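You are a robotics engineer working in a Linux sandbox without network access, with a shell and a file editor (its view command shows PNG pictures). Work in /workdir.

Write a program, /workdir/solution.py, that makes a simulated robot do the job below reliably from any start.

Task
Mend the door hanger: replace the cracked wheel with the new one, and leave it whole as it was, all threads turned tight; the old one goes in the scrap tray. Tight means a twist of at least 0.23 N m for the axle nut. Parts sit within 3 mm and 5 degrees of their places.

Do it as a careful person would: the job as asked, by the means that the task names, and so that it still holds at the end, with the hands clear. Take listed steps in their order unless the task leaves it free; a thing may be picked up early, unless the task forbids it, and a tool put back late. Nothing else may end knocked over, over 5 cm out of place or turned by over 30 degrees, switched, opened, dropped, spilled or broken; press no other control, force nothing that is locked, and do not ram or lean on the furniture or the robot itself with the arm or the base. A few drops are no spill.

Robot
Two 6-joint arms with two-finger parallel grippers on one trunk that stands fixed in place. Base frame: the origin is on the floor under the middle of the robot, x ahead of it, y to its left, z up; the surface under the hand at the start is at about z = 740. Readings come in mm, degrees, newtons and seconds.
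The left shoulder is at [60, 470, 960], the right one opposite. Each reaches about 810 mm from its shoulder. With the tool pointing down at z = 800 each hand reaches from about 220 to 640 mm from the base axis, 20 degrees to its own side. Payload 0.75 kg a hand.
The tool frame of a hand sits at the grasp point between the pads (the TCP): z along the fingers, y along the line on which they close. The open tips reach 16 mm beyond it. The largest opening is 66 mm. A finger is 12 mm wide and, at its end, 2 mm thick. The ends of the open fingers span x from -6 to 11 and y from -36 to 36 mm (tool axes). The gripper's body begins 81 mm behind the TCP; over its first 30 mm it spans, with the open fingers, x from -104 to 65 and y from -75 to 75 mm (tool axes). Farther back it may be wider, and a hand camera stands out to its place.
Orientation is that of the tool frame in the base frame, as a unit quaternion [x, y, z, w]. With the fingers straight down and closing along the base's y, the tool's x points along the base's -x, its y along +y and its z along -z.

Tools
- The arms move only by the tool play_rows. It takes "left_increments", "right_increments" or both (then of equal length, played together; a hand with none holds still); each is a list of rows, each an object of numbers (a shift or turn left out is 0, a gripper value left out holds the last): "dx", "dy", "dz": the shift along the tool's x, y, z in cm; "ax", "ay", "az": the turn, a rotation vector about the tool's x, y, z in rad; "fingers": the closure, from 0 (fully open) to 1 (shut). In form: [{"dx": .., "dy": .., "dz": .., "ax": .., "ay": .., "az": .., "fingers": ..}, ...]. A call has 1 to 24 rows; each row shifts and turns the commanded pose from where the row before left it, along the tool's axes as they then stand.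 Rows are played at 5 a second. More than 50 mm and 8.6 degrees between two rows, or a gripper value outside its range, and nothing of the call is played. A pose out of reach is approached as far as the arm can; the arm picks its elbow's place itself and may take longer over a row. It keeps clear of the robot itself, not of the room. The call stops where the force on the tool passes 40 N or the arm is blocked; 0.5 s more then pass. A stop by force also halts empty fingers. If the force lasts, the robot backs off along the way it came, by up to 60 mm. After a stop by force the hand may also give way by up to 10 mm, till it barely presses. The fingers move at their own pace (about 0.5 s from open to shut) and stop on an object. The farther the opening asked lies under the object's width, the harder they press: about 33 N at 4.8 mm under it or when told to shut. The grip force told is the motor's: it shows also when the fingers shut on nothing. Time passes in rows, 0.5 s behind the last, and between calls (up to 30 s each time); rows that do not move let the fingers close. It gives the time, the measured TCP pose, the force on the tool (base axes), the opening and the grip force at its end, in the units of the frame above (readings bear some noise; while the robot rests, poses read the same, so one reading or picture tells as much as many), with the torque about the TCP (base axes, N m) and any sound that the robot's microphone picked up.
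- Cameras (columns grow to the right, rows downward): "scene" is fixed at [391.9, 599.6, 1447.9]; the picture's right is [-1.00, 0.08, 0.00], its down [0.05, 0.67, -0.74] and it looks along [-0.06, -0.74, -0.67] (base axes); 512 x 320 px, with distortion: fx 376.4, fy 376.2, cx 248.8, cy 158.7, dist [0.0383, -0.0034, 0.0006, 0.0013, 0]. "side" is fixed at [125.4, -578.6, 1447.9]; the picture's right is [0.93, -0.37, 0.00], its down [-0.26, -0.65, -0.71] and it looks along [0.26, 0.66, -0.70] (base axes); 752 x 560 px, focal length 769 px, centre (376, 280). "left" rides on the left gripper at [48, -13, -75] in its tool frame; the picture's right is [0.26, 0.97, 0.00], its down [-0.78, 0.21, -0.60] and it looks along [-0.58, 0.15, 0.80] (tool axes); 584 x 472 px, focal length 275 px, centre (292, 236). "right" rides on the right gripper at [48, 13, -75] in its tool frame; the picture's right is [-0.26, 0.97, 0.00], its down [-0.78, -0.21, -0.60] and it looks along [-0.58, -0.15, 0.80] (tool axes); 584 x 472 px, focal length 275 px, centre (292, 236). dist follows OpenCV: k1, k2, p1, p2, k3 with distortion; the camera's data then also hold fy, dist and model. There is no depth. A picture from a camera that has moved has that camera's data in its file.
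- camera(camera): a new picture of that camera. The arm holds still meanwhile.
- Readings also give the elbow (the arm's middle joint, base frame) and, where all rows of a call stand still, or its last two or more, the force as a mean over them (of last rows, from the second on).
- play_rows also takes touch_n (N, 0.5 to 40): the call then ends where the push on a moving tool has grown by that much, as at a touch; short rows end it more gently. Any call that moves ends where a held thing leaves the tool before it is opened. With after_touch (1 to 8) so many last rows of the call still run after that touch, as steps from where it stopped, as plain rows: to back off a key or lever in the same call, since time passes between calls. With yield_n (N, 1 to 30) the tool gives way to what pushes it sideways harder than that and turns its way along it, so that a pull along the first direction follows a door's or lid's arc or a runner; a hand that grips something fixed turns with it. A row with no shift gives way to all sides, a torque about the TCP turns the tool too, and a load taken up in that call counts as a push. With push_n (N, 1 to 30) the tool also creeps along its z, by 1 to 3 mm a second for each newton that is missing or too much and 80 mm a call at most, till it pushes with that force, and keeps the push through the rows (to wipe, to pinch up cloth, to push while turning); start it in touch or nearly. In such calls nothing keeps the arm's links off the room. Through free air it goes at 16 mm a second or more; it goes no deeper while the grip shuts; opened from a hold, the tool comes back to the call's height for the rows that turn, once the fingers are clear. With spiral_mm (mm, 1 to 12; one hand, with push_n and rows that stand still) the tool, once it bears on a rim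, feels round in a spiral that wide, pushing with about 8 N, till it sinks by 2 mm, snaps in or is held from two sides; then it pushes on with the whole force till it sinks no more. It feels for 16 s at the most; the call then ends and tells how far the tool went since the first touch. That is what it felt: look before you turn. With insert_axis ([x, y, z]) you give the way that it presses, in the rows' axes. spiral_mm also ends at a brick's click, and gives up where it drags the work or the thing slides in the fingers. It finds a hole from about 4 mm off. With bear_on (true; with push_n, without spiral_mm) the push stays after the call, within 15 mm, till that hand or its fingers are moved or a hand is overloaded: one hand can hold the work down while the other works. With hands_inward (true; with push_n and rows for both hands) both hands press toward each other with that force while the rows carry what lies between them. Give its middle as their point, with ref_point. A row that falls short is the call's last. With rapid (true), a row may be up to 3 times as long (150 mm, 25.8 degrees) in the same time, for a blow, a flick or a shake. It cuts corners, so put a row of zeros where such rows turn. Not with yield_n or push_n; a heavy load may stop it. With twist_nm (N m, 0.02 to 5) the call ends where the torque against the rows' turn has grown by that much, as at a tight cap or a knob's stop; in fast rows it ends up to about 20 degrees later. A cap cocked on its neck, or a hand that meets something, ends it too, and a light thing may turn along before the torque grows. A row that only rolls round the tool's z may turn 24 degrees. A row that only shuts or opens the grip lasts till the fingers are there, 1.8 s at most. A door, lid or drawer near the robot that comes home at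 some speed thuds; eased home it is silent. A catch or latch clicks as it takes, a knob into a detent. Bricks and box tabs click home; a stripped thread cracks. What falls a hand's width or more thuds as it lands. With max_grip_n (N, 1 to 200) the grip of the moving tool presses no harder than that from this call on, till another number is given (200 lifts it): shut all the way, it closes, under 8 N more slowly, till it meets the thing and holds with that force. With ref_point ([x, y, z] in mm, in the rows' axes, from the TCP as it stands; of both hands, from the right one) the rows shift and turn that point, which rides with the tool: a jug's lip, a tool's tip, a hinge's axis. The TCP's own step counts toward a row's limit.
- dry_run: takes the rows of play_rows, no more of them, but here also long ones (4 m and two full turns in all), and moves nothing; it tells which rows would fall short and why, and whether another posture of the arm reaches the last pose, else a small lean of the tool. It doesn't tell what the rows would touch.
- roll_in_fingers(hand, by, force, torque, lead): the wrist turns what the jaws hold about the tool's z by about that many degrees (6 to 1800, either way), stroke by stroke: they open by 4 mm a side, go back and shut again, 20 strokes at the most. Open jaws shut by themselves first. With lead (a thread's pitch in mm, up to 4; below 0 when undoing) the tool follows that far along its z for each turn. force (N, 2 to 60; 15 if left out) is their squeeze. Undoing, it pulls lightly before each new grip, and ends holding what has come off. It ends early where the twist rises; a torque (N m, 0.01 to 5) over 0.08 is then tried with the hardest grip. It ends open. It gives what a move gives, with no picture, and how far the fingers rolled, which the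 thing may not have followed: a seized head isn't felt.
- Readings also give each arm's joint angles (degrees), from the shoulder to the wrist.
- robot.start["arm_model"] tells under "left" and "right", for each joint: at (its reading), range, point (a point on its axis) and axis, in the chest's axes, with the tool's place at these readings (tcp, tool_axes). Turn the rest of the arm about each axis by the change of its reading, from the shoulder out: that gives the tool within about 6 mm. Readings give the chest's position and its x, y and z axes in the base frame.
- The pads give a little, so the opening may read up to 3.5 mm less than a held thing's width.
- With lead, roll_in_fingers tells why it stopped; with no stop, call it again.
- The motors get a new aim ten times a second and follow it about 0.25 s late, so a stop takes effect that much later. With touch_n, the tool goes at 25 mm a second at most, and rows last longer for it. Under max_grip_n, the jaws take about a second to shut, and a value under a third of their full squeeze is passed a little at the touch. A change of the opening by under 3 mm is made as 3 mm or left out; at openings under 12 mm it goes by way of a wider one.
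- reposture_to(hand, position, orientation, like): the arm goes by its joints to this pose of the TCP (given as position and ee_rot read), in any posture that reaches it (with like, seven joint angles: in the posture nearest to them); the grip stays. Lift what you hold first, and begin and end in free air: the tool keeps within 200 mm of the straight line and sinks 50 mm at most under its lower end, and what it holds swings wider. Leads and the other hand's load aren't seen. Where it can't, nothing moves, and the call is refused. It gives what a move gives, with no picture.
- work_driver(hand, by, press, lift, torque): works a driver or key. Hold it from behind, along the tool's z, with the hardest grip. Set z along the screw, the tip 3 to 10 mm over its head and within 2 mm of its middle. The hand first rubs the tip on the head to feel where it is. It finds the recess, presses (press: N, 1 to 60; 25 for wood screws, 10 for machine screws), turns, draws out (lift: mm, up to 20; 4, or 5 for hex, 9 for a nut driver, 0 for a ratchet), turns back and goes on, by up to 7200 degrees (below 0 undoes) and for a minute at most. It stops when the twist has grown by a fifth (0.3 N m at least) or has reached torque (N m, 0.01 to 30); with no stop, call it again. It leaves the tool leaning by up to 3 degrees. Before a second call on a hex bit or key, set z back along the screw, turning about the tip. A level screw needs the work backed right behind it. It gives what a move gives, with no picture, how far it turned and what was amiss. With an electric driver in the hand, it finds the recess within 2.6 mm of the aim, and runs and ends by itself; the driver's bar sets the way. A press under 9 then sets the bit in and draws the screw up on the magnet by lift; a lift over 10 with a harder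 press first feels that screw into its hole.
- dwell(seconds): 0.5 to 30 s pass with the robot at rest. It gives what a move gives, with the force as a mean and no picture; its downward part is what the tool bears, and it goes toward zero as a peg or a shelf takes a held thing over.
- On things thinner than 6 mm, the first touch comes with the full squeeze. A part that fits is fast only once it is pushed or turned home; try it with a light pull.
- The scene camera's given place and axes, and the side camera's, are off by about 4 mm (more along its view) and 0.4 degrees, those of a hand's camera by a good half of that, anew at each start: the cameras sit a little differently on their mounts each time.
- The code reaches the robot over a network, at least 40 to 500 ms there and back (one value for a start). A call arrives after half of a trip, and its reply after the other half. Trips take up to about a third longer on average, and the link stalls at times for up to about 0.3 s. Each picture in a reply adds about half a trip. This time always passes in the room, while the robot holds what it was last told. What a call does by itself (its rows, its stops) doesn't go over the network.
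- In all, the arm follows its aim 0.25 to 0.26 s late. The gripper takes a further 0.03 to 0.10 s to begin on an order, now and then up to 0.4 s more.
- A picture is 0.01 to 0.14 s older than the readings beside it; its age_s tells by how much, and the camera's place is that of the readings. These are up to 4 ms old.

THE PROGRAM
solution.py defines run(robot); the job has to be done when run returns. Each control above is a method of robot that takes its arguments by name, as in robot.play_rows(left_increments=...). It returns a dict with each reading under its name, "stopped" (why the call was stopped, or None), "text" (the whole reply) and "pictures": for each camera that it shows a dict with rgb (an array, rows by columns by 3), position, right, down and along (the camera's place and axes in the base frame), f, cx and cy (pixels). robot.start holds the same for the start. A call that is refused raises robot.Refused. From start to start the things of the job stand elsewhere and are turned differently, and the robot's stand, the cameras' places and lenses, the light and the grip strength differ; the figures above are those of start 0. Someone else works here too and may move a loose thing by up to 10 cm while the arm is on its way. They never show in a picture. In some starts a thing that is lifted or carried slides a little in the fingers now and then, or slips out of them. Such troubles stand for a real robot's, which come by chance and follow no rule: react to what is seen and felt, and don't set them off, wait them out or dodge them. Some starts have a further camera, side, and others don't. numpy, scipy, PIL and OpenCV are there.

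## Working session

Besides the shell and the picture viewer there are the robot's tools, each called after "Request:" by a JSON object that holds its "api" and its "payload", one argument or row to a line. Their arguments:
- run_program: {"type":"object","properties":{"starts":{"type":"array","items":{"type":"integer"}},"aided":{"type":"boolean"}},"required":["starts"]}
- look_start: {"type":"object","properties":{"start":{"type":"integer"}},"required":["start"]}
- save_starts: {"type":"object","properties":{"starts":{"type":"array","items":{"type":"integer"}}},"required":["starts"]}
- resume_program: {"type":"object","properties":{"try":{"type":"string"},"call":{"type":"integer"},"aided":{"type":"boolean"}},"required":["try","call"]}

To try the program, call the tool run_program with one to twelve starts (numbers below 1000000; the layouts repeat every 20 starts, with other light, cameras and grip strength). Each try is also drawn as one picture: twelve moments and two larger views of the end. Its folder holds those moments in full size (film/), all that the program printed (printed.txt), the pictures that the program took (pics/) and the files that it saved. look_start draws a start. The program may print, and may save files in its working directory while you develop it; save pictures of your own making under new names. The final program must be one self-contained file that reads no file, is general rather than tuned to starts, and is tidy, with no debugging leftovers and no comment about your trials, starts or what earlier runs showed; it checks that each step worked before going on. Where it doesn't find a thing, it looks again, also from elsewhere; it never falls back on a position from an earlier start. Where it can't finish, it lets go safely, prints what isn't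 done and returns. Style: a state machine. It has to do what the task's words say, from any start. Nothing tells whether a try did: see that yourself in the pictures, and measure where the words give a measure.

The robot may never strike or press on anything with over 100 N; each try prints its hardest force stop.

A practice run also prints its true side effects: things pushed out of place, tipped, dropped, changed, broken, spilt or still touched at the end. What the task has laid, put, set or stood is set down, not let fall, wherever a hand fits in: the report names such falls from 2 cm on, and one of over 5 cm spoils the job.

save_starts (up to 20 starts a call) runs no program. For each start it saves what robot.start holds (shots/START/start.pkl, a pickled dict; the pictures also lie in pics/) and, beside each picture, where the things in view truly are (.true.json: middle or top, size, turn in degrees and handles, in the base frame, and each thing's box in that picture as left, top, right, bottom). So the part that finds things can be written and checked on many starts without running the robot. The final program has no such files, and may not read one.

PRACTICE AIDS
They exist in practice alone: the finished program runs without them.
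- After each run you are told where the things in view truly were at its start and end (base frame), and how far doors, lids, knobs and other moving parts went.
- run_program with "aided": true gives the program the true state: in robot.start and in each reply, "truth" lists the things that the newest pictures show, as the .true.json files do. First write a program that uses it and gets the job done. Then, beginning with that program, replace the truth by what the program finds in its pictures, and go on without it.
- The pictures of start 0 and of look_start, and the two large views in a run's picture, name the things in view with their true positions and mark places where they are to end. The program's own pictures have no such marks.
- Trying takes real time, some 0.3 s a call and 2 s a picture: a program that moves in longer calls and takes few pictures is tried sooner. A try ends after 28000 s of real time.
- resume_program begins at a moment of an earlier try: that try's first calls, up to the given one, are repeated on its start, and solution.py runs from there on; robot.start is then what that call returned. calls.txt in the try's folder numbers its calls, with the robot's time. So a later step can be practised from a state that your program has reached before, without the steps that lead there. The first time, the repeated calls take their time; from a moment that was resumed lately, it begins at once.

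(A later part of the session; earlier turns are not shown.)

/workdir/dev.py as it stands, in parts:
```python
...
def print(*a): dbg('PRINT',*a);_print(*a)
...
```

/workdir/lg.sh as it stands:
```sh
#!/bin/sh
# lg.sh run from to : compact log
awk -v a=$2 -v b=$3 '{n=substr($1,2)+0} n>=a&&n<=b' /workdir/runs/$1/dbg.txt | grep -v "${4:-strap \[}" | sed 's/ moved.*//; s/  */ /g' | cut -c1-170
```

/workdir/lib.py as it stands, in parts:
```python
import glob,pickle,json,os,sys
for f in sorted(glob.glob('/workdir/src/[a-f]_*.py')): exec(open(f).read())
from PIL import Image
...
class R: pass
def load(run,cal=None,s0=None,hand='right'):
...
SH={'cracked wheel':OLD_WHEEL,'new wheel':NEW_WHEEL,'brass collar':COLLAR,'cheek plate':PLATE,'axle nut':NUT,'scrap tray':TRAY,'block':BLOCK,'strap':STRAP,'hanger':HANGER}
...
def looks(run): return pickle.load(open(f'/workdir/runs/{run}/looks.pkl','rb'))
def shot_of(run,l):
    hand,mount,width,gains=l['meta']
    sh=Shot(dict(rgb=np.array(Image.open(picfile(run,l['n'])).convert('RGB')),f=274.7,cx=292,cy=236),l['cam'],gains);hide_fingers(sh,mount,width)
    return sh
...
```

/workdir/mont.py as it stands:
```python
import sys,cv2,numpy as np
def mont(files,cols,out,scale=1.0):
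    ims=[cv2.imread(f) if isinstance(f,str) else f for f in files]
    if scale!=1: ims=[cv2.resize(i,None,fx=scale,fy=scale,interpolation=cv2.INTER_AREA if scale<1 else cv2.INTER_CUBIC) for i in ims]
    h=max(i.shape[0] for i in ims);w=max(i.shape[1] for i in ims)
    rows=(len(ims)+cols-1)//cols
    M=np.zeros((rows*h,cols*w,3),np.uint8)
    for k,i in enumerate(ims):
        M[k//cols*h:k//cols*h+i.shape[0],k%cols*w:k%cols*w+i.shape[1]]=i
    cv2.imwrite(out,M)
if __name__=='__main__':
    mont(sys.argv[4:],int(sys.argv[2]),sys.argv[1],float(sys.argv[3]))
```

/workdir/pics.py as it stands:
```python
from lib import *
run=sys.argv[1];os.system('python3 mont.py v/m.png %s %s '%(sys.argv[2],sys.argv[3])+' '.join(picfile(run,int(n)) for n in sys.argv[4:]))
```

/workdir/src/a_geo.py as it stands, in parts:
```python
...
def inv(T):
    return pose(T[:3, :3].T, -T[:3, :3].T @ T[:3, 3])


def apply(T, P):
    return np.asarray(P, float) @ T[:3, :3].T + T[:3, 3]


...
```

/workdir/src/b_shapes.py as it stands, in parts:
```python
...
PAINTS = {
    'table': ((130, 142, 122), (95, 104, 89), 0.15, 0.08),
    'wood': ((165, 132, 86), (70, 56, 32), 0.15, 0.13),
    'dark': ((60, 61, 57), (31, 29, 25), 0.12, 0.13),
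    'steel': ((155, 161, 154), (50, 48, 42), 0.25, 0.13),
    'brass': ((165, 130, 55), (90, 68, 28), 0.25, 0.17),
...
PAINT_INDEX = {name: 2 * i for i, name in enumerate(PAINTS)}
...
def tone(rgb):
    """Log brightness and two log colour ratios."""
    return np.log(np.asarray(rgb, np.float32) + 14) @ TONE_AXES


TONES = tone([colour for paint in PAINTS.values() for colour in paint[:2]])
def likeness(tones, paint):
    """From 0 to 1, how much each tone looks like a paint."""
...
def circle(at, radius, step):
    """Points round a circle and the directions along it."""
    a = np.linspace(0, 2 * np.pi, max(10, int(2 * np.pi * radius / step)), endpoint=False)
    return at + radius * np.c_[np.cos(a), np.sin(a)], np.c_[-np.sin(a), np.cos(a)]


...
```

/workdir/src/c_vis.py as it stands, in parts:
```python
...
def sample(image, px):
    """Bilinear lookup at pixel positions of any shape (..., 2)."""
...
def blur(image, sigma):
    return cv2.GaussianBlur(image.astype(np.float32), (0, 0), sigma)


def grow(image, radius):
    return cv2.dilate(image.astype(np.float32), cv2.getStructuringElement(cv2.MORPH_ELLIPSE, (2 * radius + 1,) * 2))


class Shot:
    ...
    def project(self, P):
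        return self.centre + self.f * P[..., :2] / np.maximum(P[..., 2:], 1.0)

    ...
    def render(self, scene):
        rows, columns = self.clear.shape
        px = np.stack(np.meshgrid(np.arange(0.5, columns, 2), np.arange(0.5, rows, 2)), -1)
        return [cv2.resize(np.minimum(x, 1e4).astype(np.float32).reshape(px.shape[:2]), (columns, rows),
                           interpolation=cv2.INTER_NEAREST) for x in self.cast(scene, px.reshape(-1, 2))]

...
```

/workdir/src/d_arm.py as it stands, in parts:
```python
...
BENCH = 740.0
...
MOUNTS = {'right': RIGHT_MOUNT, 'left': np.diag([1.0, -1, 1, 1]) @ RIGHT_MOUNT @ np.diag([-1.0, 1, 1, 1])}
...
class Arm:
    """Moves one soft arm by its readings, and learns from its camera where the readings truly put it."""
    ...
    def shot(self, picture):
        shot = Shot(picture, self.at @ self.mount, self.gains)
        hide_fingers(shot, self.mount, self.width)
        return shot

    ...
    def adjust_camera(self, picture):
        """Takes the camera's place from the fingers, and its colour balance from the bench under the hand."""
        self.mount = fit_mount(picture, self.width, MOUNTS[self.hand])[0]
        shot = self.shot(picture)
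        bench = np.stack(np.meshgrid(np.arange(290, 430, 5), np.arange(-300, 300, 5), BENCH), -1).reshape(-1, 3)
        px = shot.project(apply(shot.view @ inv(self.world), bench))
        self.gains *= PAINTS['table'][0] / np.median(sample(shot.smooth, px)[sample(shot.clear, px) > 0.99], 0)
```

```bash
cd /workdir; ./lg.sh 025_start0 25 75 'strap \[\|go \[\|learn' | cut -c1-170 | head -50; python3 pics.py 025_start0 4 0.55 4 5 6 7 13 14 15 16 17 18 19 20
```

```text
[25] track hanger pic [10] share 1.0 merit 0.54 [0.25 0.28 0.89] tilt 0.28 yaw 0.09
[26] fly right [ 0. -30. 150.] yaw -0.0 lean 0.0 slack 84.73 at [ 0.61 -30.28 148.97]
[27] track hanger pic [11] share 0.98 merit 0.32 [0.1 0.23 0.68] tilt 0.21 yaw 0.02
[27] == search the new wheel None right t=55
[27] spot new wheel pic [4, 5, 6, 7, 8, 9, 10, 11] share 0.8 merit 0.88 [-72.69 -59.26 11.02] tilt 0.48 yaw -74.27 ERR [ 0.32 -0.3 0.02] 0
[28] fly right [-72.69 -59.26 101.77] yaw -0.0 lean 0.0 slack 168.34 at [-72.28 -59.94 103.24]
[29] track new wheel pic [12] share 0.81 merit 0.45 [-72.68 -59.13 11.1 ] tilt 0.76 yaw -74.28 ERR [ 0.33 -0.16 0.1 ] 0
[29] == search the scrap tray None right t=75
[29] spot scrap tray pic [4, 5, 6, 7, 8, 9, 10, 11, 12] share 0.13 merit -0.24 [224.4 183.35 2.41] tilt 9.36 yaw 63.44
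[30] fly right [ 0. 0. 170.] yaw -40.0 lean 0.0 slack 60.69 at [ -0.41 2.76 170.17]
[31] spot scrap tray pic [11, 12, 13] share 0.32 merit 0.0 [206.57 172.6 -0.54] tilt 4.01 yaw 97.25 ERR [ 320.74 -110.86 -1.08] 0
[32] fly right [ 0. 0. 170.] yaw 80.0 lean 0.0 slack 62.26 at [ -0.45 -0.24 167.67]
[33] spot scrap tray pic [12, 13, 14] share 0.17 merit -0.0 [262.82 135.31 1.5 ] tilt 5.85 yaw 120.2
[35] fly right [ 0. 0. 170.] yaw -120.0 lean 0.0 slack 61.74 at [ 0.16 -0.36 166.97]
[36] spot scrap tray pic [13, 14, 15] share 0.3 merit -0.01 [262.99 117.93 1.39] tilt 4.25 yaw 45.99 ERR [ 377.78 -166.05 0.85] 0
[37] fly right [ 96.2 -26.1 196.92] yaw 1.25 lean 18.0 slack 53.64 at [ 95.39 -25.64 201.91]
[38] spot scrap tray pic [14, 15, 16] share 0.2 merit -0.04 [ 274.72 -152.26 4.69] tilt 8.48 yaw -79.42
[39] fly right [ 59.93 66.23 196.92] yaw 140.5 lean 18.0 slack 30.73 at [ 61.7 65.58 197.21]
[40] spot scrap tray pic [15, 16, 17] share 0.21 merit -0.01 [ 303.43 -154.51 6.34] tilt 2.06 yaw -149.44
[42] fly right [-22.6 114.19 201.39] yaw -100.56 lean 12.0 slack 32.75 at [-23.38 114.08 195.11]
[43] spot scrap tray pic [16, 17, 18] share 0.22 merit -0.01 [ 267.21 -172.1 6.77] tilt 3.11 yaw 22.62 ERR [ 382.88 -454.79 6.25] 0
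[44] fly right [-98.99 98.99 205. ] yaw 40.0 lean 0.0 slack 47.66 at [-98.22 99.43 204.87]
[45] spot scrap tray pic [17, 18, 19] share 0.3 merit -0.0 [367.78 78.36 22.14] tilt 5.64 yaw 38.35 ERR [ 483.71 -205.59 21.57] 0
[47] fly right [-140. 0. 205.] yaw 180.0 lean 0.0 slack 143.55 at [-140.73 -2.08 206.85]
[48] spot scrap tray pic [18, 19, 20] share 0.0 merit 0.01 [366.32 73.79 16.04] tilt 4.88 yaw 26.46 ERR [ 482.19 -209.96 15.49] 0
[50] fly right [-98.99 -98.99 205. ] yaw -40.0 lean 0.0 slack 178.64 at [-99.24 -97.3 205.64]
[51] spot scrap tray pic [19, 20, 21] share 0.0 merit 0.0 [379.87 -81.67 3.56] tilt 9.19 yaw -60.5
[52] fly right [ -0. -140. 205.] yaw 80.0 lean 0.0 slack 119.3 at [ 0.4 -140.33 204.67]
[53] spot scrap tray pic [20, 21, 22] share 0.0 merit 0.0 [254.44 -20.74 2.48] tilt 3.05 yaw 122.17
[55] fly right [ 83.26 -106.06 204.1 ] yaw -140.08 lean 6.0 slack 55.26 at [ 83.44 -105.38 203.87]
[56] spot scrap tray pic [21, 22, 23] share 0.0 merit 0.0 [241.26 -32.41 3.35] tilt 0.87 yaw -12.59
[57] fly right [173.82 -50.46 201.8 ] yaw 4.39 lean 36.0 slack 58.22 at [172.67 -52.1 198.15]
[58] spot scrap tray pic [22, 23, 24] share 0.17 merit -0.09 [416.02 60.26 6.06] tilt 9.09 yaw 110.18
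[59] fly right [ 96.79 110.43 188.63] yaw 143.07 lean 42.0 slack 57.27 at [ 98.23 112.1 187.54]
[60] spot scrap tray pic [23, 24, 25] share 0.16 merit -0.07 [ 373.84 -186.54 7.13] tilt 1.1 yaw -98.65 ERR [ 488.59 -469.63 6.62] 0
[62] fly right [-55.89 197.08 213.21] yaw -102.91 lean 30.0 slack 47.56 at [-56.24 197.08 213.59]
[63] spot scrap tray pic [24, 25, 26] share 0.16 merit -0.07 [ 376.37 -181.46 2.16] tilt 2.95 yaw -22.69 ERR [ 491.99 -464.15 1.64] 0
[64] fly right [-205.8 178.6 238.9] yaw 40.13 lean 6.0 slack 37.68 at [-205.21 178.77 241.17]
[65] spot scrap tray pic [25, 26, 27] share 0.38 merit -0.06 [168.01 42.14 4.84] tilt 3.44 yaw -105.76 ERR [ 282.88 -240.07 4.31] 0
[66] fly right [-280. 0. 240.] yaw 180.0 lean 0.0 slack 190.62 at [-281.2 -0.17 241.53]
[67] spot scrap tray pic [26, 27, 28] share 0.31 merit -0.01 [183.2 83.26 4.66] tilt 2.45 yaw 132.85
[69] fly right [-197.99 -197.99 240. ] yaw -40.0 lean 0.0 slack 274.27 at [-198.6 -196.77 241.41]
[70] spot scrap tray pic [27, 28, 29] share 0.2 merit -0.0 [199.73 -85.06 6.02] tilt 7.91 yaw -173.52
[72] fly right [ -0. -280. 240.] yaw 80.0 lean 0.0 slack 138.42 at [ 1.62 -280.13 240.12]
[73] spot scrap tray pic [28, 29, 30] share 0.58 merit 0.0 [-108.28 193.1 41.64] tilt 4.48 yaw -173.37
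[75] fly right [ 137.54 -210.87 230.21] yaw -141.17 lean 18.0 slack 69.0 at [ 137.58 -211.97 229.71]
```

View /workdir/v/m.png

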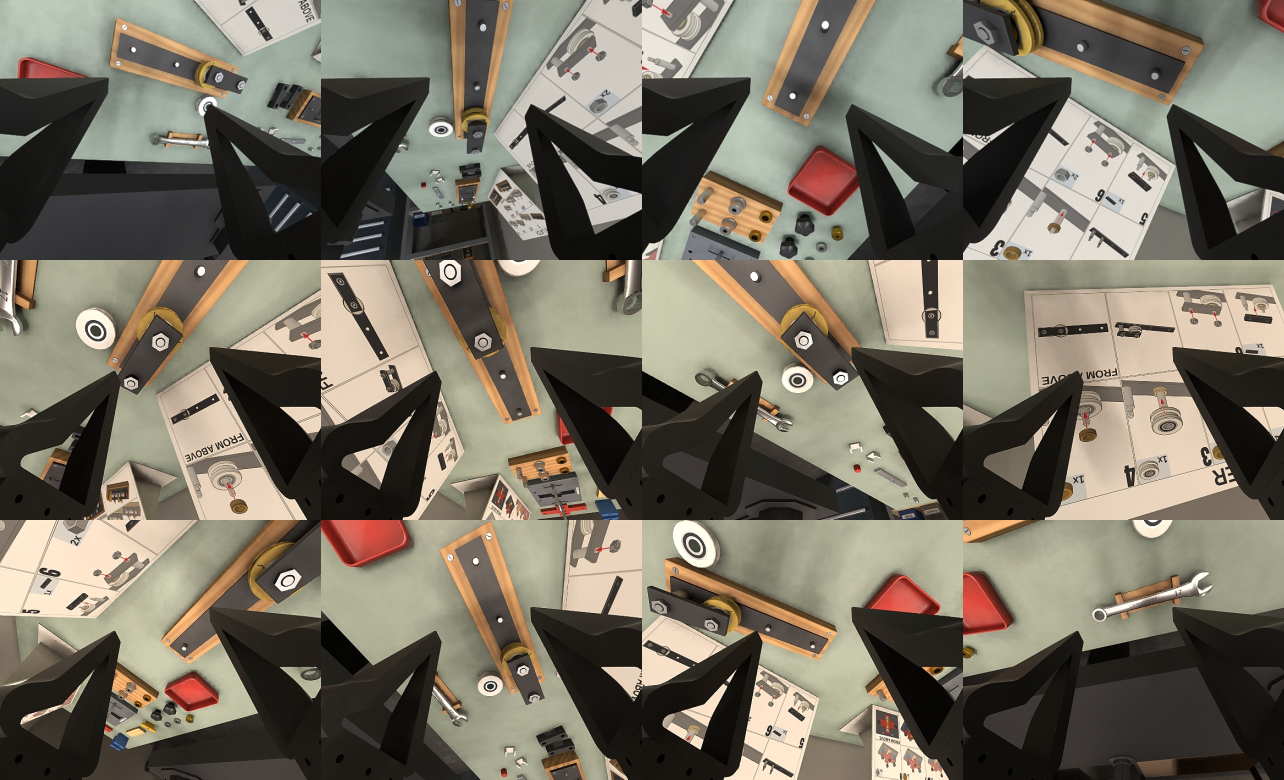

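```bash
cd /workdir; python3 mont.py v/m.png 3 0.8 runs/025_start{0,3,4,5,13,15}/map.png; ./lg.sh 025_start13 425 440 'strap \[\|go \[\|learn' | head -20
```

```text
[426] fly right [ 79.13 -246.48 235.63] yaw -120.54 lean 12.0 slack 51.89 at [ 78.21 -245.64 230.88]
[427] spot axle nut pic [71, 72, 73] share 0.73 merit 0.58 [-151.71 17.06 16.89] tilt 79.91 yaw 172.6 ERR [ -7.71 118.06 12.89] 0
[428] fly right [-154.76 10.32 87.31] yaw -100.08 lean 6.0 slack 34.09 at [-151.21 8.3 85.55]
[429] track axle nut pic [74] share 0.79 merit 0.45 [-153.16 16.09 17.69] tilt 84.45 yaw 171.66 ERR [ -9.16 117.09 13.69] 0
[429] == pick the axle nut seat right t=711
[429] grasp seat inf None 0.1s
[429] grasp bench inf None 0.3s
[429] PRINT Setback in pick: there is no way to grip the axle nut
[429] == recover the axle nut seat right t=712
[430] grip 76.0 66.0 0.1
[430] == pick the axle nut seat right t=713
[430] grasp seat inf None 0.1s
[430] grasp bench inf None 0.3s
[430] PRINT Setback in pick: there is no way to grip the axle nut
[430] == recover the axle nut seat right t=713
[431] grip 76.0 66.0 0.1
[431] == pick the axle nut seat right t=714
[431] grasp seat inf None 0.1s
[431] grasp bench inf None 0.2s
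[431] PRINT Setback in pick: there is no way to grip the axle nut
```

View /workdir/v/m.png

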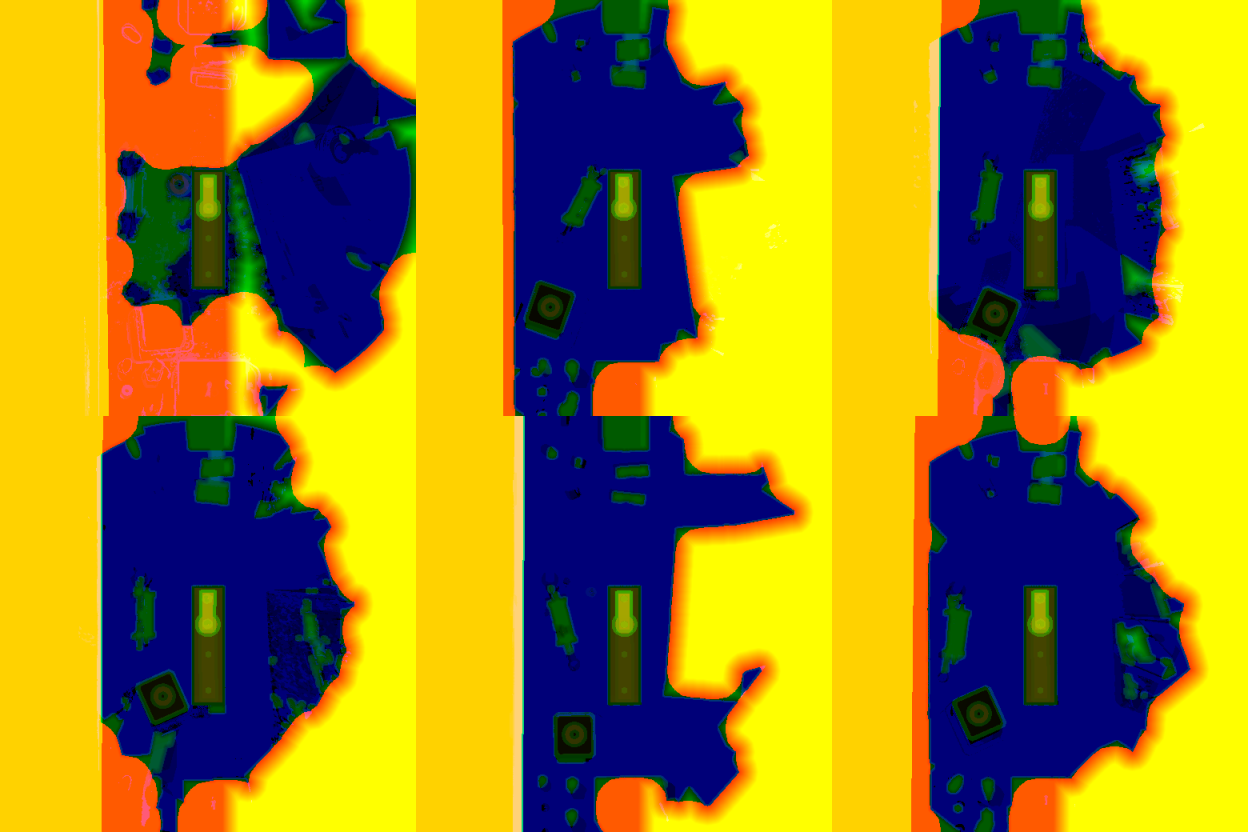

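```bash
cd /workdir; cat > t17.py <<'E'
from lib import *
ims=[]
for run in sys.argv[1:]:
    S={}
    for l in looks(run):
        for x in l['shots']: S[x['n']]=x
    print(run,{x['meta'][0]:x['meta'][3] for x in S.values()})
    for n in (4,8,13):
        sh=shot_of(run,S[n]);lk=likeness(blur(sh.tones,1),0)
        px=sh.project(apply(sh.view,np.array([(x,y,0) for x in (-70,70) for y in range(-90,200,20)])));ok=sample(sh.clear,px)>.99
        print('  ',n,np.median(sample(sh.smooth,px)[ok],0),np.median(sample(sh.tones,px)[ok],0)-TONES[0])
        ims.append(np.hstack([np.clip(sh.smooth,0,255),np.dstack([lk*255]*3)]))
im=np.vstack([np.hstack(ims[i:i+3]) for i in range(0,len(ims),3)]).astype(np.uint8)
Image.fromarray(cv2.resize(im,None,fx=.38,fy=.38,interpolation=cv2.INTER_AREA)).save('v/m.png')
E
python3 t17.py 025_start{0,3,4,5,15}
```

```text
025_start0 {'right': array([0.78, 0.91, 0.91]), 'left': array([0.86, 0.93, 0.87])}
   4 [131.02 153.53 133.2 ] [ 0.03 -0.12 -0.  ]
   8 [143.07 165.92 143.89] [ 0.08 -0.12 -0.  ]
   13 [121.16 141.67 121.58] [-0.02 -0.12  0.  ]
025_start3 {'right': array([1.01, 1.04, 1.05]), 'left': array([0.99, 1.01, 1.02])}
   4 [118.11 131.86 112.59] [-0.05 -0.05 -0.01]
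   8 [129.02 142.87 123.33] [-0.   -0.04 -0.01]
   13 [60.34 61.44 57.87] [-0.45  0.13 -0.1 ]
025_start4 {'right': array([1.04, 1.14, 1.18]), 'left': array([0.96, 1.11, 1.2 ])}
   4 [114.03 131.72 116.02] [-0.06 -0.11 -0.01]
   8 [141.71 158.79 138.67] [ 0.06 -0.04 -0.01]
   13 [122.97 136.86 117.29] [-0.03 -0.04  0.  ]
025_start5 {'right': array([0.85, 0.95, 0.95]), 'left': array([0.86, 0.99, 1.01])}
   4 [117.9  132.56 112.47] [-0.05 -0.09  0.  ]
   8 [128.25 144.52 126.65] [ 0.   -0.05 -0.01]
   13 [62.41 62.96 58.65] [-0.43  0.12 -0.07]
025_start15 {'right': array([0.63, 0.67, 0.65]), 'left': array([0.88, 0.94, 0.88])}
   4 [133.71 151.4  129.02] [ 0.03 -0.06  0.01]
   8 [122.49 134.33 116.42] [-0.03 -0.   -0.01]
   13 [63.94 63.26 57.91] [-0.43  0.17 -0.07]
```

View /workdir/v/m.png

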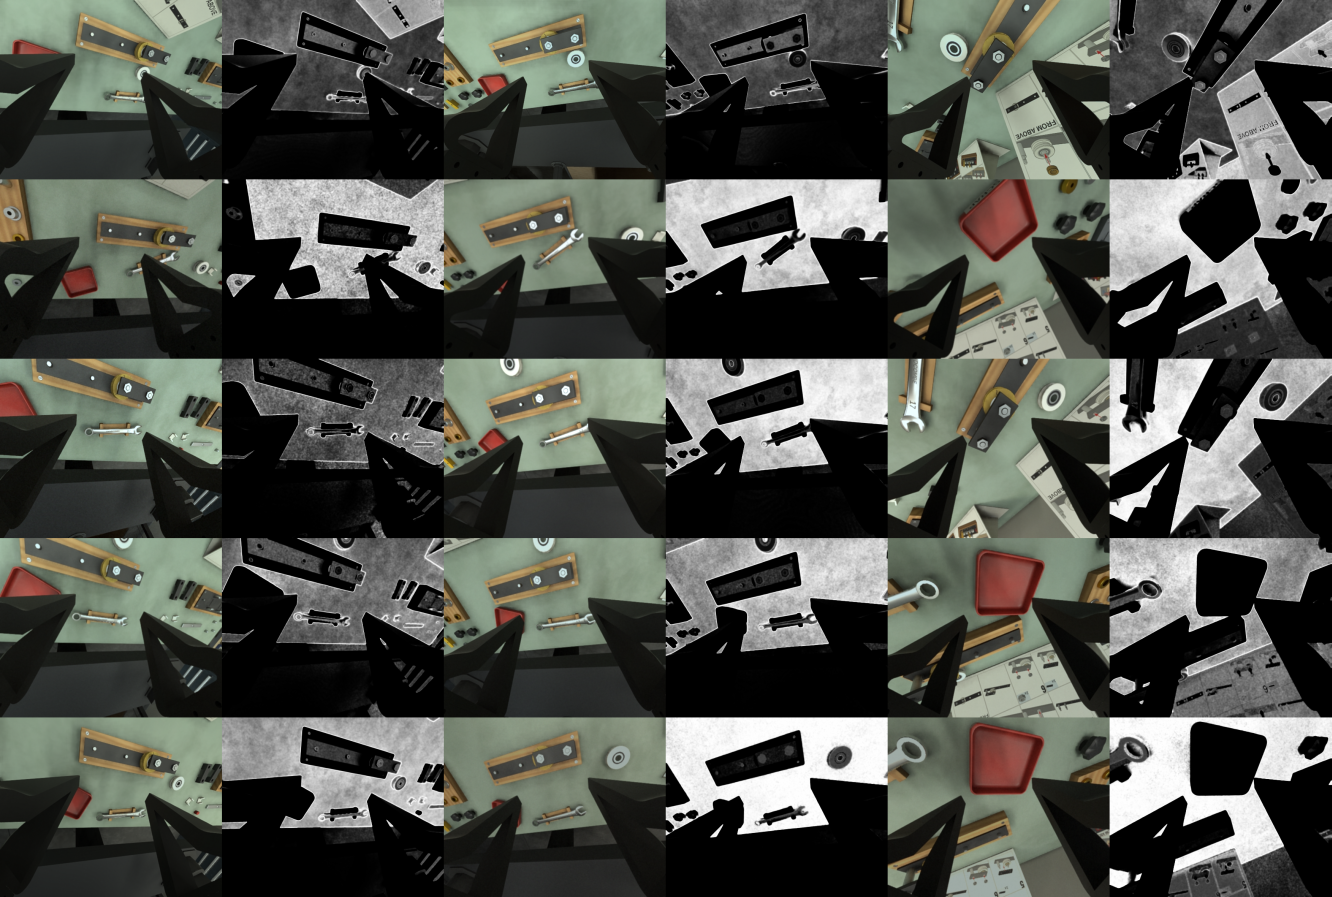

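```bash
cd /workdir; cat > t18.py <<'E'
from lib import *
ims=[]
for s in range(20):
    r=R();r.start=pickle.load(open(f'shots/{s}/start.pkl','rb'));st=dict(r.start);out=[]
    for h in MOUNTS:
        a=Arm(r,h,st);pic=r.start['pictures'][h];a.adjust_camera(pic);shot=a.shot(pic)
        bench = np.stack(np.meshgrid(np.arange(290, 430, 5), np.arange(-300, 300, 5), BENCH), -1).reshape(-1, 3)
        px = shot.project(apply(shot.view @ inv(a.world), bench));ok=sample(shot.clear,px)>.99
        t=sample(blur(shot.tones,1),px)[ok]-TONES[0]
        m=np.median(t,0)
        for _ in range(10): m=t[np.hypot(*(t-m)[:,1:].T)<0.05].mean(0)
        out.append(f'{ok.sum():5d} med {np.median(t,0)} mode {m} {(np.hypot(*(t-m)[:,1:].T)<0.05).mean():.2f}')
        if s in(0,4,5):
            im=np.clip(shot.smooth,0,255).astype(np.uint8)
            for p in px[ok]: cv2.circle(im,(int(p[0]),int(p[1])),1,(0,0,255),-1)
            ims.append(np.hstack([im,np.dstack([np.clip(128+(blur(shot.tones,2)[...,1]-TONES[0][1])*700,0,255)]*3)]))
    print(s,*out)
im=np.vstack([np.hstack(ims[i:i+2]) for i in range(0,len(ims),2)]).astype(np.uint8)
Image.fromarray(cv2.resize(im,None,fx=.55,fy=.55,interpolation=cv2.INTER_AREA)).save('v/m.png')
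E
python3 t18.py
```

```text
0  2698 med [-0.01 -0.12 -0.  ] mode [-0.   -0.12  0.  ] 0.69  2364 med [-0.02 -0.11 -0.01] mode [ 0.01 -0.12 -0.  ] 0.66
1  2578 med [-0.   -0.01 -0.  ] mode [-0.02 -0.01 -0.  ] 0.79  1703 med [-0.01 -0.1  -0.01] mode [ 0.01 -0.11 -0.  ] 0.66
2  2880 med [-0.   -0.02  0.01] mode [-0.01 -0.03  0.01] 0.77  2386 med [-0.01 -0.08 -0.02] mode [ 0.   -0.08 -0.01] 0.66
3  2579 med [-0.01 -0.05 -0.01] mode [-0.01 -0.05 -0.  ] 0.81  2969 med [-0.01 -0.06 -0.01] mode [-0.   -0.07 -0.  ] 0.72
4  2568 med [-0.   -0.03  0.  ] mode [-0.   -0.04 -0.  ] 0.78  2506 med [-0.01 -0.11 -0.01] mode [ 0.   -0.12 -0.01] 0.64
5  2591 med [-0.   -0.05 -0.  ] mode [-0.01 -0.05 -0.  ] 0.69  2503 med [-0.01 -0.1  -0.  ] mode [ 0.01 -0.11 -0.  ] 0.67
6  1584 med [-0.   -0.01 -0.01] mode [-0.01 -0.01 -0.01] 0.76  2920 med [-0.01 -0.06 -0.01] mode [-0.01 -0.07 -0.  ] 0.69
7  1897 med [ 0.   -0.03 -0.01] mode [-0.01 -0.03 -0.01] 0.76  3066 med [-0.01 -0.06 -0.01] mode [ 0.   -0.07 -0.  ] 0.67
8  2913 med [-0.   -0.03 -0.01] mode [-0.   -0.04 -0.01] 0.66  2424 med [-0.   -0.04 -0.01] mode [ 0.01 -0.05 -0.01] 0.67
9  2713 med [-0.01 -0.08 -0.01] mode [ 0.   -0.09 -0.01] 0.68  2997 med [-0.01 -0.11 -0.01] mode [ 0.01 -0.11 -0.01] 0.67
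10  2040 med [ 0.   -0.02 -0.01] mode [-0.02 -0.02 -0.01] 0.76  2647 med [-0.01 -0.07 -0.01] mode [ 0.01 -0.08 -0.01] 0.70
11  2868 med [-0.01 -0.09 -0.02] mode [-0.   -0.09 -0.01] 0.68  3117 med [-0.01 -0.08 -0.02] mode [-0.   -0.09 -0.01] 0.68
12  2675 med [-0.   -0.01 -0.01] mode [-0.01 -0.01 -0.  ] 0.78  2484 med [-0.01 -0.07 -0.01] mode [-0.01 -0.07 -0.01] 0.69
13  2820 med [-0. -0. -0.] mode [-0.01 -0.01  0.  ] 0.87  1409 med [-0. -0. -0.] mode [-0.02 -0.   -0.  ] 0.88
14  1579 med [ 0.   -0.01  0.  ] mode [-0.   -0.01  0.  ] 0.85  2454 med [-0.01 -0.13 -0.02] mode [ 0.01 -0.14 -0.02] 0.63
15   854 med [-0. -0.  0.] mode [-0. -0.  0.] 1.00  2550 med [-0.01 -0.06 -0.  ] mode [-0.01 -0.07  0.  ] 0.69
16  2551 med [-0.   -0.05 -0.01] mode [ 0.01 -0.06 -0.01] 0.67  2536 med [-0.01 -0.07 -0.01] mode [ 0.   -0.07 -0.01] 0.65
17  1793 med [-0.   -0.02 -0.  ] mode [-0.01 -0.02 -0.  ] 0.78  3145 med [-0.01 -0.1  -0.01] mode [ 0.01 -0.11 -0.01] 0.65
18  1601 med [-0.   -0.02 -0.  ] mode [-0.02 -0.02 -0.  ] 0.82  2470 med [-0.01 -0.16 -0.01] mode [ 0.   -0.17 -0.01] 0.68
19  2502 med [-0.01 -0.07 -0.01] mode [-0.01 -0.08 -0.01] 0.73  2390 med [-0.01 -0.09 -0.01] mode [ 0.   -0.09 -0.01] 0.67
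```

View /workdir/v/m.png

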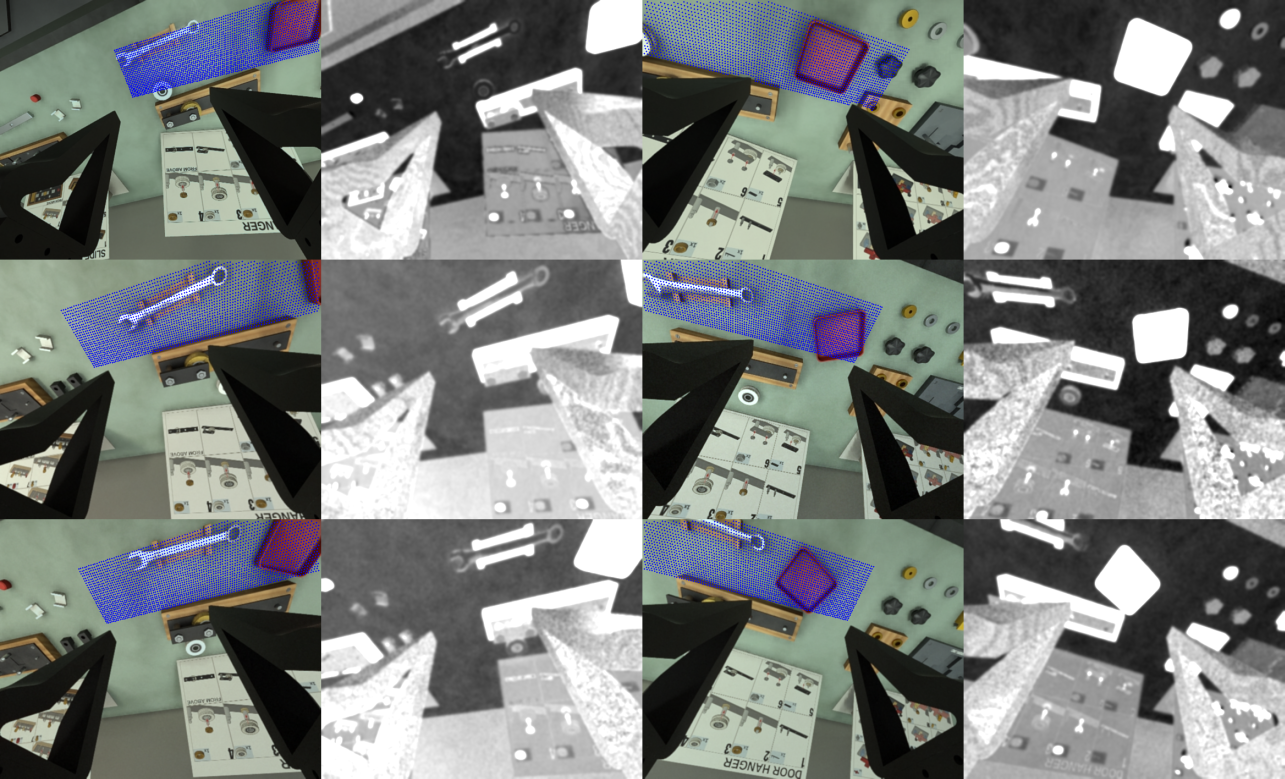

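```bash
cd /workdir; cat > ed.py <<'E'
A,B,C,D,E_,F=['/workdir/src/'+x+'.py' for x in 'a_geo b_shapes c_vis d_arm e_bench f_job'.split()]
def sub(f,a,b):
    s=open(f).read();assert s.count(a)==1,(f,a,s.count(a));open(f,'w').write(s.replace(a,b))
def between(f,a,b,new):
    s=open(f).read();assert s.count(a)==1,(f,a,s.count(a));i=s.index(a);j=s.index(b,i) if b else len(s);open(f,'w').write(s[:i]+new+s[j:])
E
python3 - <<'E'
from ed import *
sub(D,'''        self.gains *= PAINTS['table'][0] / np.median(sample(shot.smooth, px)[sample(shot.clear, px) > 0.99], 0)
''','''        colours = sample(shot.smooth, px)[sample(shot.clear, px) > 0.99]
        redness = tone(colours)[:, 1]
        self.gains *= PAINTS['table'][0] / colours[np.abs(redness - np.quantile(redness, 0.35)) < 0.06].mean(0)
''')
E
cat > t19.py <<'E'
from lib import *
import collections
data=collections.defaultdict(list)
for run in sys.argv[1:]:
    L=pickle.load(open(f'runs/{run}/log.pkl','rb'));r=R();r.start=L[0][2];st=dict(r.start);G={}
    for h in MOUNTS:
        a=Arm(r,h,st);a.adjust_camera(r.start['pictures'][h]);G[h]=a.gains
    for l in looks(run):
        if l['kind']!='track' or l['share']<.5: continue
        if l['shape']!='hanger' and (not l['truth'] or np.linalg.norm(apply(l['T'],SH[l['shape']].middle)-l['truth'][0])>4): continue
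        x=dict(l['shots'][0]);x['meta']=x['meta'][:3]+(G[x['meta'][0]],);sh=shot_of(run,x)
        shape=SH[l['shape']];scene=[(SH[n],T) for n,T in l['scene']]
        d0,_=sh.render(scene) if scene else (1e4,0);d,p=sh.render(scene+[(shape,l['T'])])
        ok=(grow(p,2)==-grow(-p,2))&(grow(~(d<d0),2)==0)&(sh.clear>.99)
        for k in np.unique(p[ok]).astype(int):
            c=sh.smooth[ok&(p==k)]
            if len(c)>30: data[(list(PAINTS)[k//2],k%2,l['shape'])].append(c[np.random.randint(0,len(c),200)])
pickle.dump(dict(data),open('paints.pkl','wb'))
for k in sorted(data):
    c=np.vstack(data[k]);t=tone(c);i=PAINT_INDEX[k[0]]
    print(k,len(data[k]),np.median(c,0).round(),'d',np.median(t,0)-TONES[i+k[1]],'q',np.quantile(t-np.median(t,0),[.1,.9],axis=0).T.ravel(),'like',likeness(t,i).mean().round(2))
E
python3 t19.py 025_start{3,4,5,13,15} 023_start{1,7}
```

```text
('brass', np.int64(0), 'brass collar') 56 [137. 107.  36.] d [-0.13 -0.01  0.18] q [-0.44  0.22 -0.07  0.04 -0.13  0.06] like 0.42
('brass', np.int64(1), 'brass collar') 21 [68. 57. 21.] d [-0.12 -0.2  -0.03] q [-0.17  0.2  -0.1   0.15 -0.22  0.23] like 0.38
('brass', np.int64(1), 'hanger') 2 [39. 22.  2.] d [-0.51  0.22  0.17] q [-0.2   0.1  -0.08  0.09 -0.27  0.25] like 0.02
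('dark', np.int64(0), 'cheek plate') 62 [57. 57. 53.] d [-0.04  0.04 -0.  ] q [-0.23  0.15 -0.02  0.03 -0.02  0.02] like 0.93
('dark', np.int64(0), 'cracked wheel') 42 [35. 35. 33.] d [-0.27  0.01 -0.03] q [-0.26  0.32 -0.04  0.05 -0.03  0.03] like 0.68
('dark', np.int64(0), 'hanger') 42 [62. 62. 58.] d [ 0.01  0.03 -0.  ] q [-0.17  0.14 -0.02  0.03 -0.02  0.02] like 0.92
('dark', np.int64(0), 'new wheel') 30 [38. 38. 37.] d [-0.23  0.02 -0.02] q [-0.19  0.16 -0.03  0.04 -0.02  0.03] like 0.77
('dark', np.int64(1), 'cheek plate') 39 [11. 11.  8.] d [-0.37 -0.08  0.01] q [-0.18  0.55 -0.09  0.07 -0.06  0.05] like 0.32
('dark', np.int64(1), 'hanger') 19 [30. 28. 22.] d [-0.02  0.01  0.07] q [-0.1   0.13 -0.09  0.07 -0.04  0.07] like 0.73
('red', np.int64(0), 'scrap tray') 12 [106.  52.  45.] d [-0.21 -0.14 -0.01] q [-0.38  0.2  -0.35  0.59 -0.03  0.07] like 0.73
('red', np.int64(1), 'scrap tray') 12 [66. 15. 10.] d [-0.15  0.36  0.04] q [-0.23  0.17 -0.21  0.16 -0.08  0.06] like 0.57
('steel', np.int64(0), 'axle nut') 139 [113. 116. 111.] d [-0.19  0.02  0.01] q [-0.56  0.2  -0.02  0.02 -0.02  0.02] like 0.89
('steel', np.int64(0), 'cracked wheel') 42 [131. 134. 128.] d [-0.11  0.02  0.  ] q [-0.42  0.34 -0.1   0.02 -0.04  0.02] like 0.9
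('steel', np.int64(0), 'hanger') 42 [156. 161. 154.] d [ 0.    0.01 -0.  ] q [-0.23  0.22 -0.09  0.03 -0.04  0.02] like 0.92
('steel', np.int64(0), 'new wheel') 29 [134. 138. 131.] d [-0.09  0.02  0.01] q [-0.28  0.2  -0.09  0.03 -0.03  0.02] like 0.95
('steel', np.int64(1), 'axle nut') 76 [44. 47. 41.] d [-0.03 -0.16  0.02] q [-0.26  0.21 -0.09  0.12 -0.09  0.04] like 0.47
('steel', np.int64(1), 'cracked wheel') 30 [40. 19. 16.] d [-0.28  1.31  0.03] q [-0.24  0.25 -1.55  0.42 -0.06  0.04] like 0.08
('steel', np.int64(1), 'hanger') 27 [35. 34. 31.] d [-0.17 -0.04 -0.03] q [-0.24  0.2  -0.06  0.11 -0.05  0.06] like 0.69
('steel', np.int64(1), 'new wheel') 21 [41. 45. 37.] d [-0.06 -0.21  0.05] q [-0.19  0.23 -0.05  0.32 -0.03  0.15] like 0.26
('white', np.int64(0), 'new wheel') 30 [158. 157. 148.] d [-0.22  0.09  0.04] q [-0.2   0.16 -0.13  0.02 -0.06  0.02] like 0.74
('white', np.int64(1), 'new wheel') 10 [68. 65. 51.] d [-0.26  0.03  0.06] q [-0.29  0.25 -0.16  0.15 -0.03  0.12] like 0.23
('wood', np.int64(0), 'hanger') 42 [153. 120.  77.] d [-0.05  0.04  0.  ] q [-0.14  0.11 -0.05  0.06 -0.04  0.04] like 0.86
('wood', np.int64(1), 'hanger') 14 [73. 58. 33.] d [ 0.02  0.03 -0.02] q [-0.11  0.12 -0.05  0.05 -0.04  0.04] like 0.9
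('yellow', np.int64(0), 'cracked wheel') 42 [135. 113.  53.] d [-0.06  0.06  0.04] q [-0.28  0.23 -0.05  0.04 -0.07  0.05] like 0.78
('yellow', np.int64(0), 'hanger') 39 [137. 116.  57.] d [-0.04  0.05 -0.01] q [-0.22  0.12 -0.04  0.04 -0.06  0.06] like 0.8
('yellow', np.int64(1), 'cracked wheel') 10 [38. 20. 10.] d [-0.46  0.63 -0.71] q [-0.27  0.18 -1.13  0.82 -0.06  0.61] like 0.01
('yellow', np.int64(1), 'hanger') 6 [71. 58. 23.] d [-0.1   0.08  0.  ] q [-0.36  0.15 -0.06  0.1  -0.13  0.18] like 0.45
```

```bash
cd /workdir; python3 - <<'E'
from ed import *
between(B,"    'wood': (","}\n","""    'wood': ((166, 131, 85), (71, 56, 32), 0.15, 0.13),
    'dark': ((61, 61, 57), (25, 24, 21), 0.12, 0.11),
    'steel': ((156, 161, 154), (44, 45, 40), 0.25, 0.11),
    'brass': ((165, 130, 47), (75, 59, 21), 0.25, 0.17),
    'yellow': ((148, 125, 60), (78, 64, 25), 0.15, 0.13),
    'white': ((218, 219, 206), (92, 90, 79), 0.1, 0.08),
    'red': ((160, 75, 66), (70, 21, 16), 0.2, 0.45),
""")
E
./lg.sh 025_start13 130 200 'strap \[\|learn' | grep -B12 -A12 Setback | cut -c1-150;  ./lg.sh 025_start13 395 428 'strap \[\|go \[\|learn' | cut -c1-150 | head -24;./lg.sh 025_start13 0 428 | grep  'track axle' | cut -c1-150
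```

```text
[395] fly left [-115.82 -108.97 190.74] yaw 82.51 lean 24.0 slack 64.46 at [-116.46 -109.2 191.87]
[396] spot axle nut pic [59, 60, 61] share 0.76 merit 1.36 [-143.65 -101.74 4.12] tilt 2.7 yaw 126.79 ERR [ 0.35 -0.74 0.12] 0
[397] fly left [-147.04 -95.16 74.54] yaw 80.15 lean 6.0 slack 49.82 at [-144.82 -95.63 76.07]
[398] track axle nut pic [62] share 0.0 merit 0.85 [-143.65 -101.74 4.12] tilt 2.7 yaw 126.79 ERR [ 0.35 -0.74 0.12] 0
[398] track axle nut pic [62] share 0.0 merit 0.85 [-143.65 -101.74 4.12] tilt 2.7 yaw 126.79 ERR [ 0.35 -0.74 0.12] 0
[400] fly left [-25.47 -73.74 190.74] yaw -139.83 lean 24.0 slack 44.27 at [-27.35 -74.7 188.66]
[401] spot axle nut pic [61, 62, 63] share 0.0 merit 1.07 [-143.72 -101.06 5.42] tilt 2.53 yaw -114.1 ERR [ 0.28 -0.06 1.42] 0
[402] fly left [116.26 31.47 213.21] yaw -3.83 lean 30.0 slack 30.51 at [114.97 29.69 211.17]
[403] spot axle nut pic [62, 63, 64] share 0.71 merit 0.24 [-167.07 -93.79 10.19] tilt 77.96 yaw -127.41 ERR [-23.07 7.21 6.19] 0
[404] fly left [-167.07 -93.79 81. ] yaw -0.0 lean 0.0 slack 38.36 at [-162.52 -93.08 83.92]
[405] track axle nut pic [65] share 0.53 merit 0.37 [-164.98 -95.55 10.2 ] tilt 83.81 yaw -142.03 ERR [-20.98 5.45 6.2 ] 0
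[405] track axle nut pic [65] share 0.42 merit 0.51 [-162.53 -95.9 10.05] tilt 88.3 yaw 169.81 ERR [-18.53 5.1 6.05] 0
[407] fly left [ 77.34 188.09 235.63] yaw 140.31 lean 12.0 slack 67.74 at [ 75.86 188.83 228.38]
[408] spot axle nut pic [64, 65, 66] share 0.35 merit 0.63 [-166.83 -43.1 20.08] tilt 77.49 yaw -1.45 ERR [-22.83 57.9 16.08] 0
[410] fly left [-82.97 252.51 240. ] yaw -100.0 lean 0.0 slack 180.99 at [-83.03 253.21 242.19]
[411] spot axle nut pic [65, 66, 67] share 0.42 merit 0.89 [-160.81 -16.69 18.15] tilt 72.36 yaw 146.6 ERR [-16.81 84.31 14.15] 0
[413] fly left [-280.96 170.5 240. ] yaw 40.0 lean 0.0 slack 254.26 at [-281.36 171.3 240.34]
[414] spot axle nut pic [66, 67, 68] share 0.67 merit 0.72 [-151.34 13.23 20.47] tilt 70.41 yaw -28.48 ERR [ -7.34 114.23 16.47] 0
[416] fly left [-362.97 -27.49 240. ] yaw 180.0 lean 0.0 slack 110.41 at [-361.65 -27.68 241.21]
[417] spot axle nut pic [67, 68, 69] share 0.6 merit 0.67 [-150.33 17.21 18.95] tilt 75.51 yaw 174.8 ERR [ -6.33 118.21 14.95] 0
[418] fly left [-293.18 -164.9 230.21] yaw -41.39 lean 18.0 slack 39.92 at [-295.01 -163.72 229.09]
[419] spot axle nut pic [68, 69, 70] share 0.61 merit 0.39 [-150.04 18.37 18. ] tilt 79.4 yaw 19.04 ERR [-66.04 99.37 14. ] 0
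[420] fly left [-169.83 322.84 313.77] yaw 0.24 lean 0.0 slack 217.97 at [-172.26 322.49 314.23]
[421] fly right [ -82.97 -307.49 240. ] yaw 80.0 lean 0.0 slack 162.52 at [ -81.38 -308.29 237.51]
[37] track axle nut pic [14] share 1.0 merit 0.58 [ 0.28 -0.37 86.31] tilt 0.41 yaw -0.09 ERR [ 0.28 -0.37 0.31] 0
[83] track axle nut pic [16] share 0.53 merit 0.35 [-85.57 -24.69 26.37] tilt 1.15 yaw 0.55 ERR [ 0.43 -0.69 0.37] 1
[83] track axle nut pic [16] share 0.53 merit 0.35 [-85.57 -24.39 25.94] tilt 1.06 yaw 1.4 ERR [ 0.43 -0.39 -0.06] 1
[90] track axle nut pic [17] share 0.83 merit 1.08 [-82.97 -27.49 3.93] tilt 0.36 yaw -0.04 ERR [ 0.03 -0.49 -0.07] 0
[95] track axle nut pic [18] share 1.0 merit 0.72 [ 0.13 -64.16 86.25] tilt 0.47 yaw 0.09 ERR [ 0.13 -0.16 0.25] 0
[118] track axle nut pic [19] share 1.0 merit 0.92 [ -0.35 -63.78 87.72] tilt 0.77 yaw -80.98 ERR [0.65 0.22 0.72] 0
[184] track axle nut pic [21] share 0.83 merit 0.38 [-84.58 -84.22 26.83] tilt 3.66 yaw -60.68 ERR [ 0.42 -0.22 -0.17] 3
[191] track axle nut pic [22] share 0.93 merit 0.94 [-83.56 -80.58 3.89] tilt 0.12 yaw -58.38 ERR [ 0.44 0.42 -0.11] 0
[365] track axle nut pic [48] share 0.0 merit -0.51 [-82.97 -27.49 3.93] tilt 0.36 yaw -0.04 ERR [ 1.03 53.51 -0.07] 0
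[365] track axle nut pic [48] share 0.0 merit -0.51 [-82.97 -27.49 3.93] tilt 0.36 yaw -0.04 ERR [ 1.03 53.51 -0.07] 0
[369] track axle nut pic [50] share 0.38 merit 0.19 [-163.31 -27.65 15.65] tilt 61.54 yaw -0.86 ERR [-19.31 73.35 11.65] 0
[369] track axle nut pic [50] share 0.33 merit 0.44 [-163.95 -30.67 14.54] tilt 72.04 yaw -6.47 ERR [-19.95 70.33 10.54] 0
[373] track axle nut pic [52] share 0.0 merit 0.96 [-143.66 -100.66 4.42] tilt 1.83 yaw -172.05 ERR [0.34 0.34 0.42] 0
[373] track axle nut pic [52] share 0.0 merit 0.96 [-143.66 -100.66 4.42] tilt 1.83 yaw -172.05 ERR [0.34 0.34 0.42] 0
[380] track axle nut pic [55] share 0.0 merit 1.0 [-143.89 -101.05 4.31] tilt 1.93 yaw 127.26 ERR [ 0.11 -0.05 0.31] 0
[380] track axle nut pic [55] share 0.0 merit 1.0 [-143.89 -101.05 4.31] tilt 1.93 yaw 127.26 ERR [ 0.11 -0.05 0.31] 0
[398] track axle nut pic [62] share 0.0 merit 0.85 [-143.65 -101.74 4.12] tilt 2.7 yaw 126.79 ERR [ 0.35 -0.74 0.12] 0
[398] track axle nut pic [62] share 0.0 merit 0.85 [-143.65 -101.74 4.12] tilt 2.7 yaw 126.79 ERR [ 0.35 -0.74 0.12] 0
[405] track axle nut pic [65] share 0.53 merit 0.37 [-164.98 -95.55 10.2 ] tilt 83.81 yaw -142.03 ERR [-20.98 5.45 6.2 ] 0
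[405] track axle nut pic [65] share 0.42 merit 0.51 [-162.53 -95.9 10.05] tilt 88.3 yaw 169.81 ERR [-18.53 5.1 6.05] 0
[424] track axle nut pic [72] share 0.49 merit 0.4 [-150.66 15.2 16.25] tilt 51.82 yaw 23.29 ERR [ -6.66 116.2 12.25] 0
[424] track axle nut pic [72] share 0.49 merit 0.44 [-149.63 18.75 17.37] tilt 53.74 yaw 22.48 ERR [-65.63 99.75 13.37] 0
```

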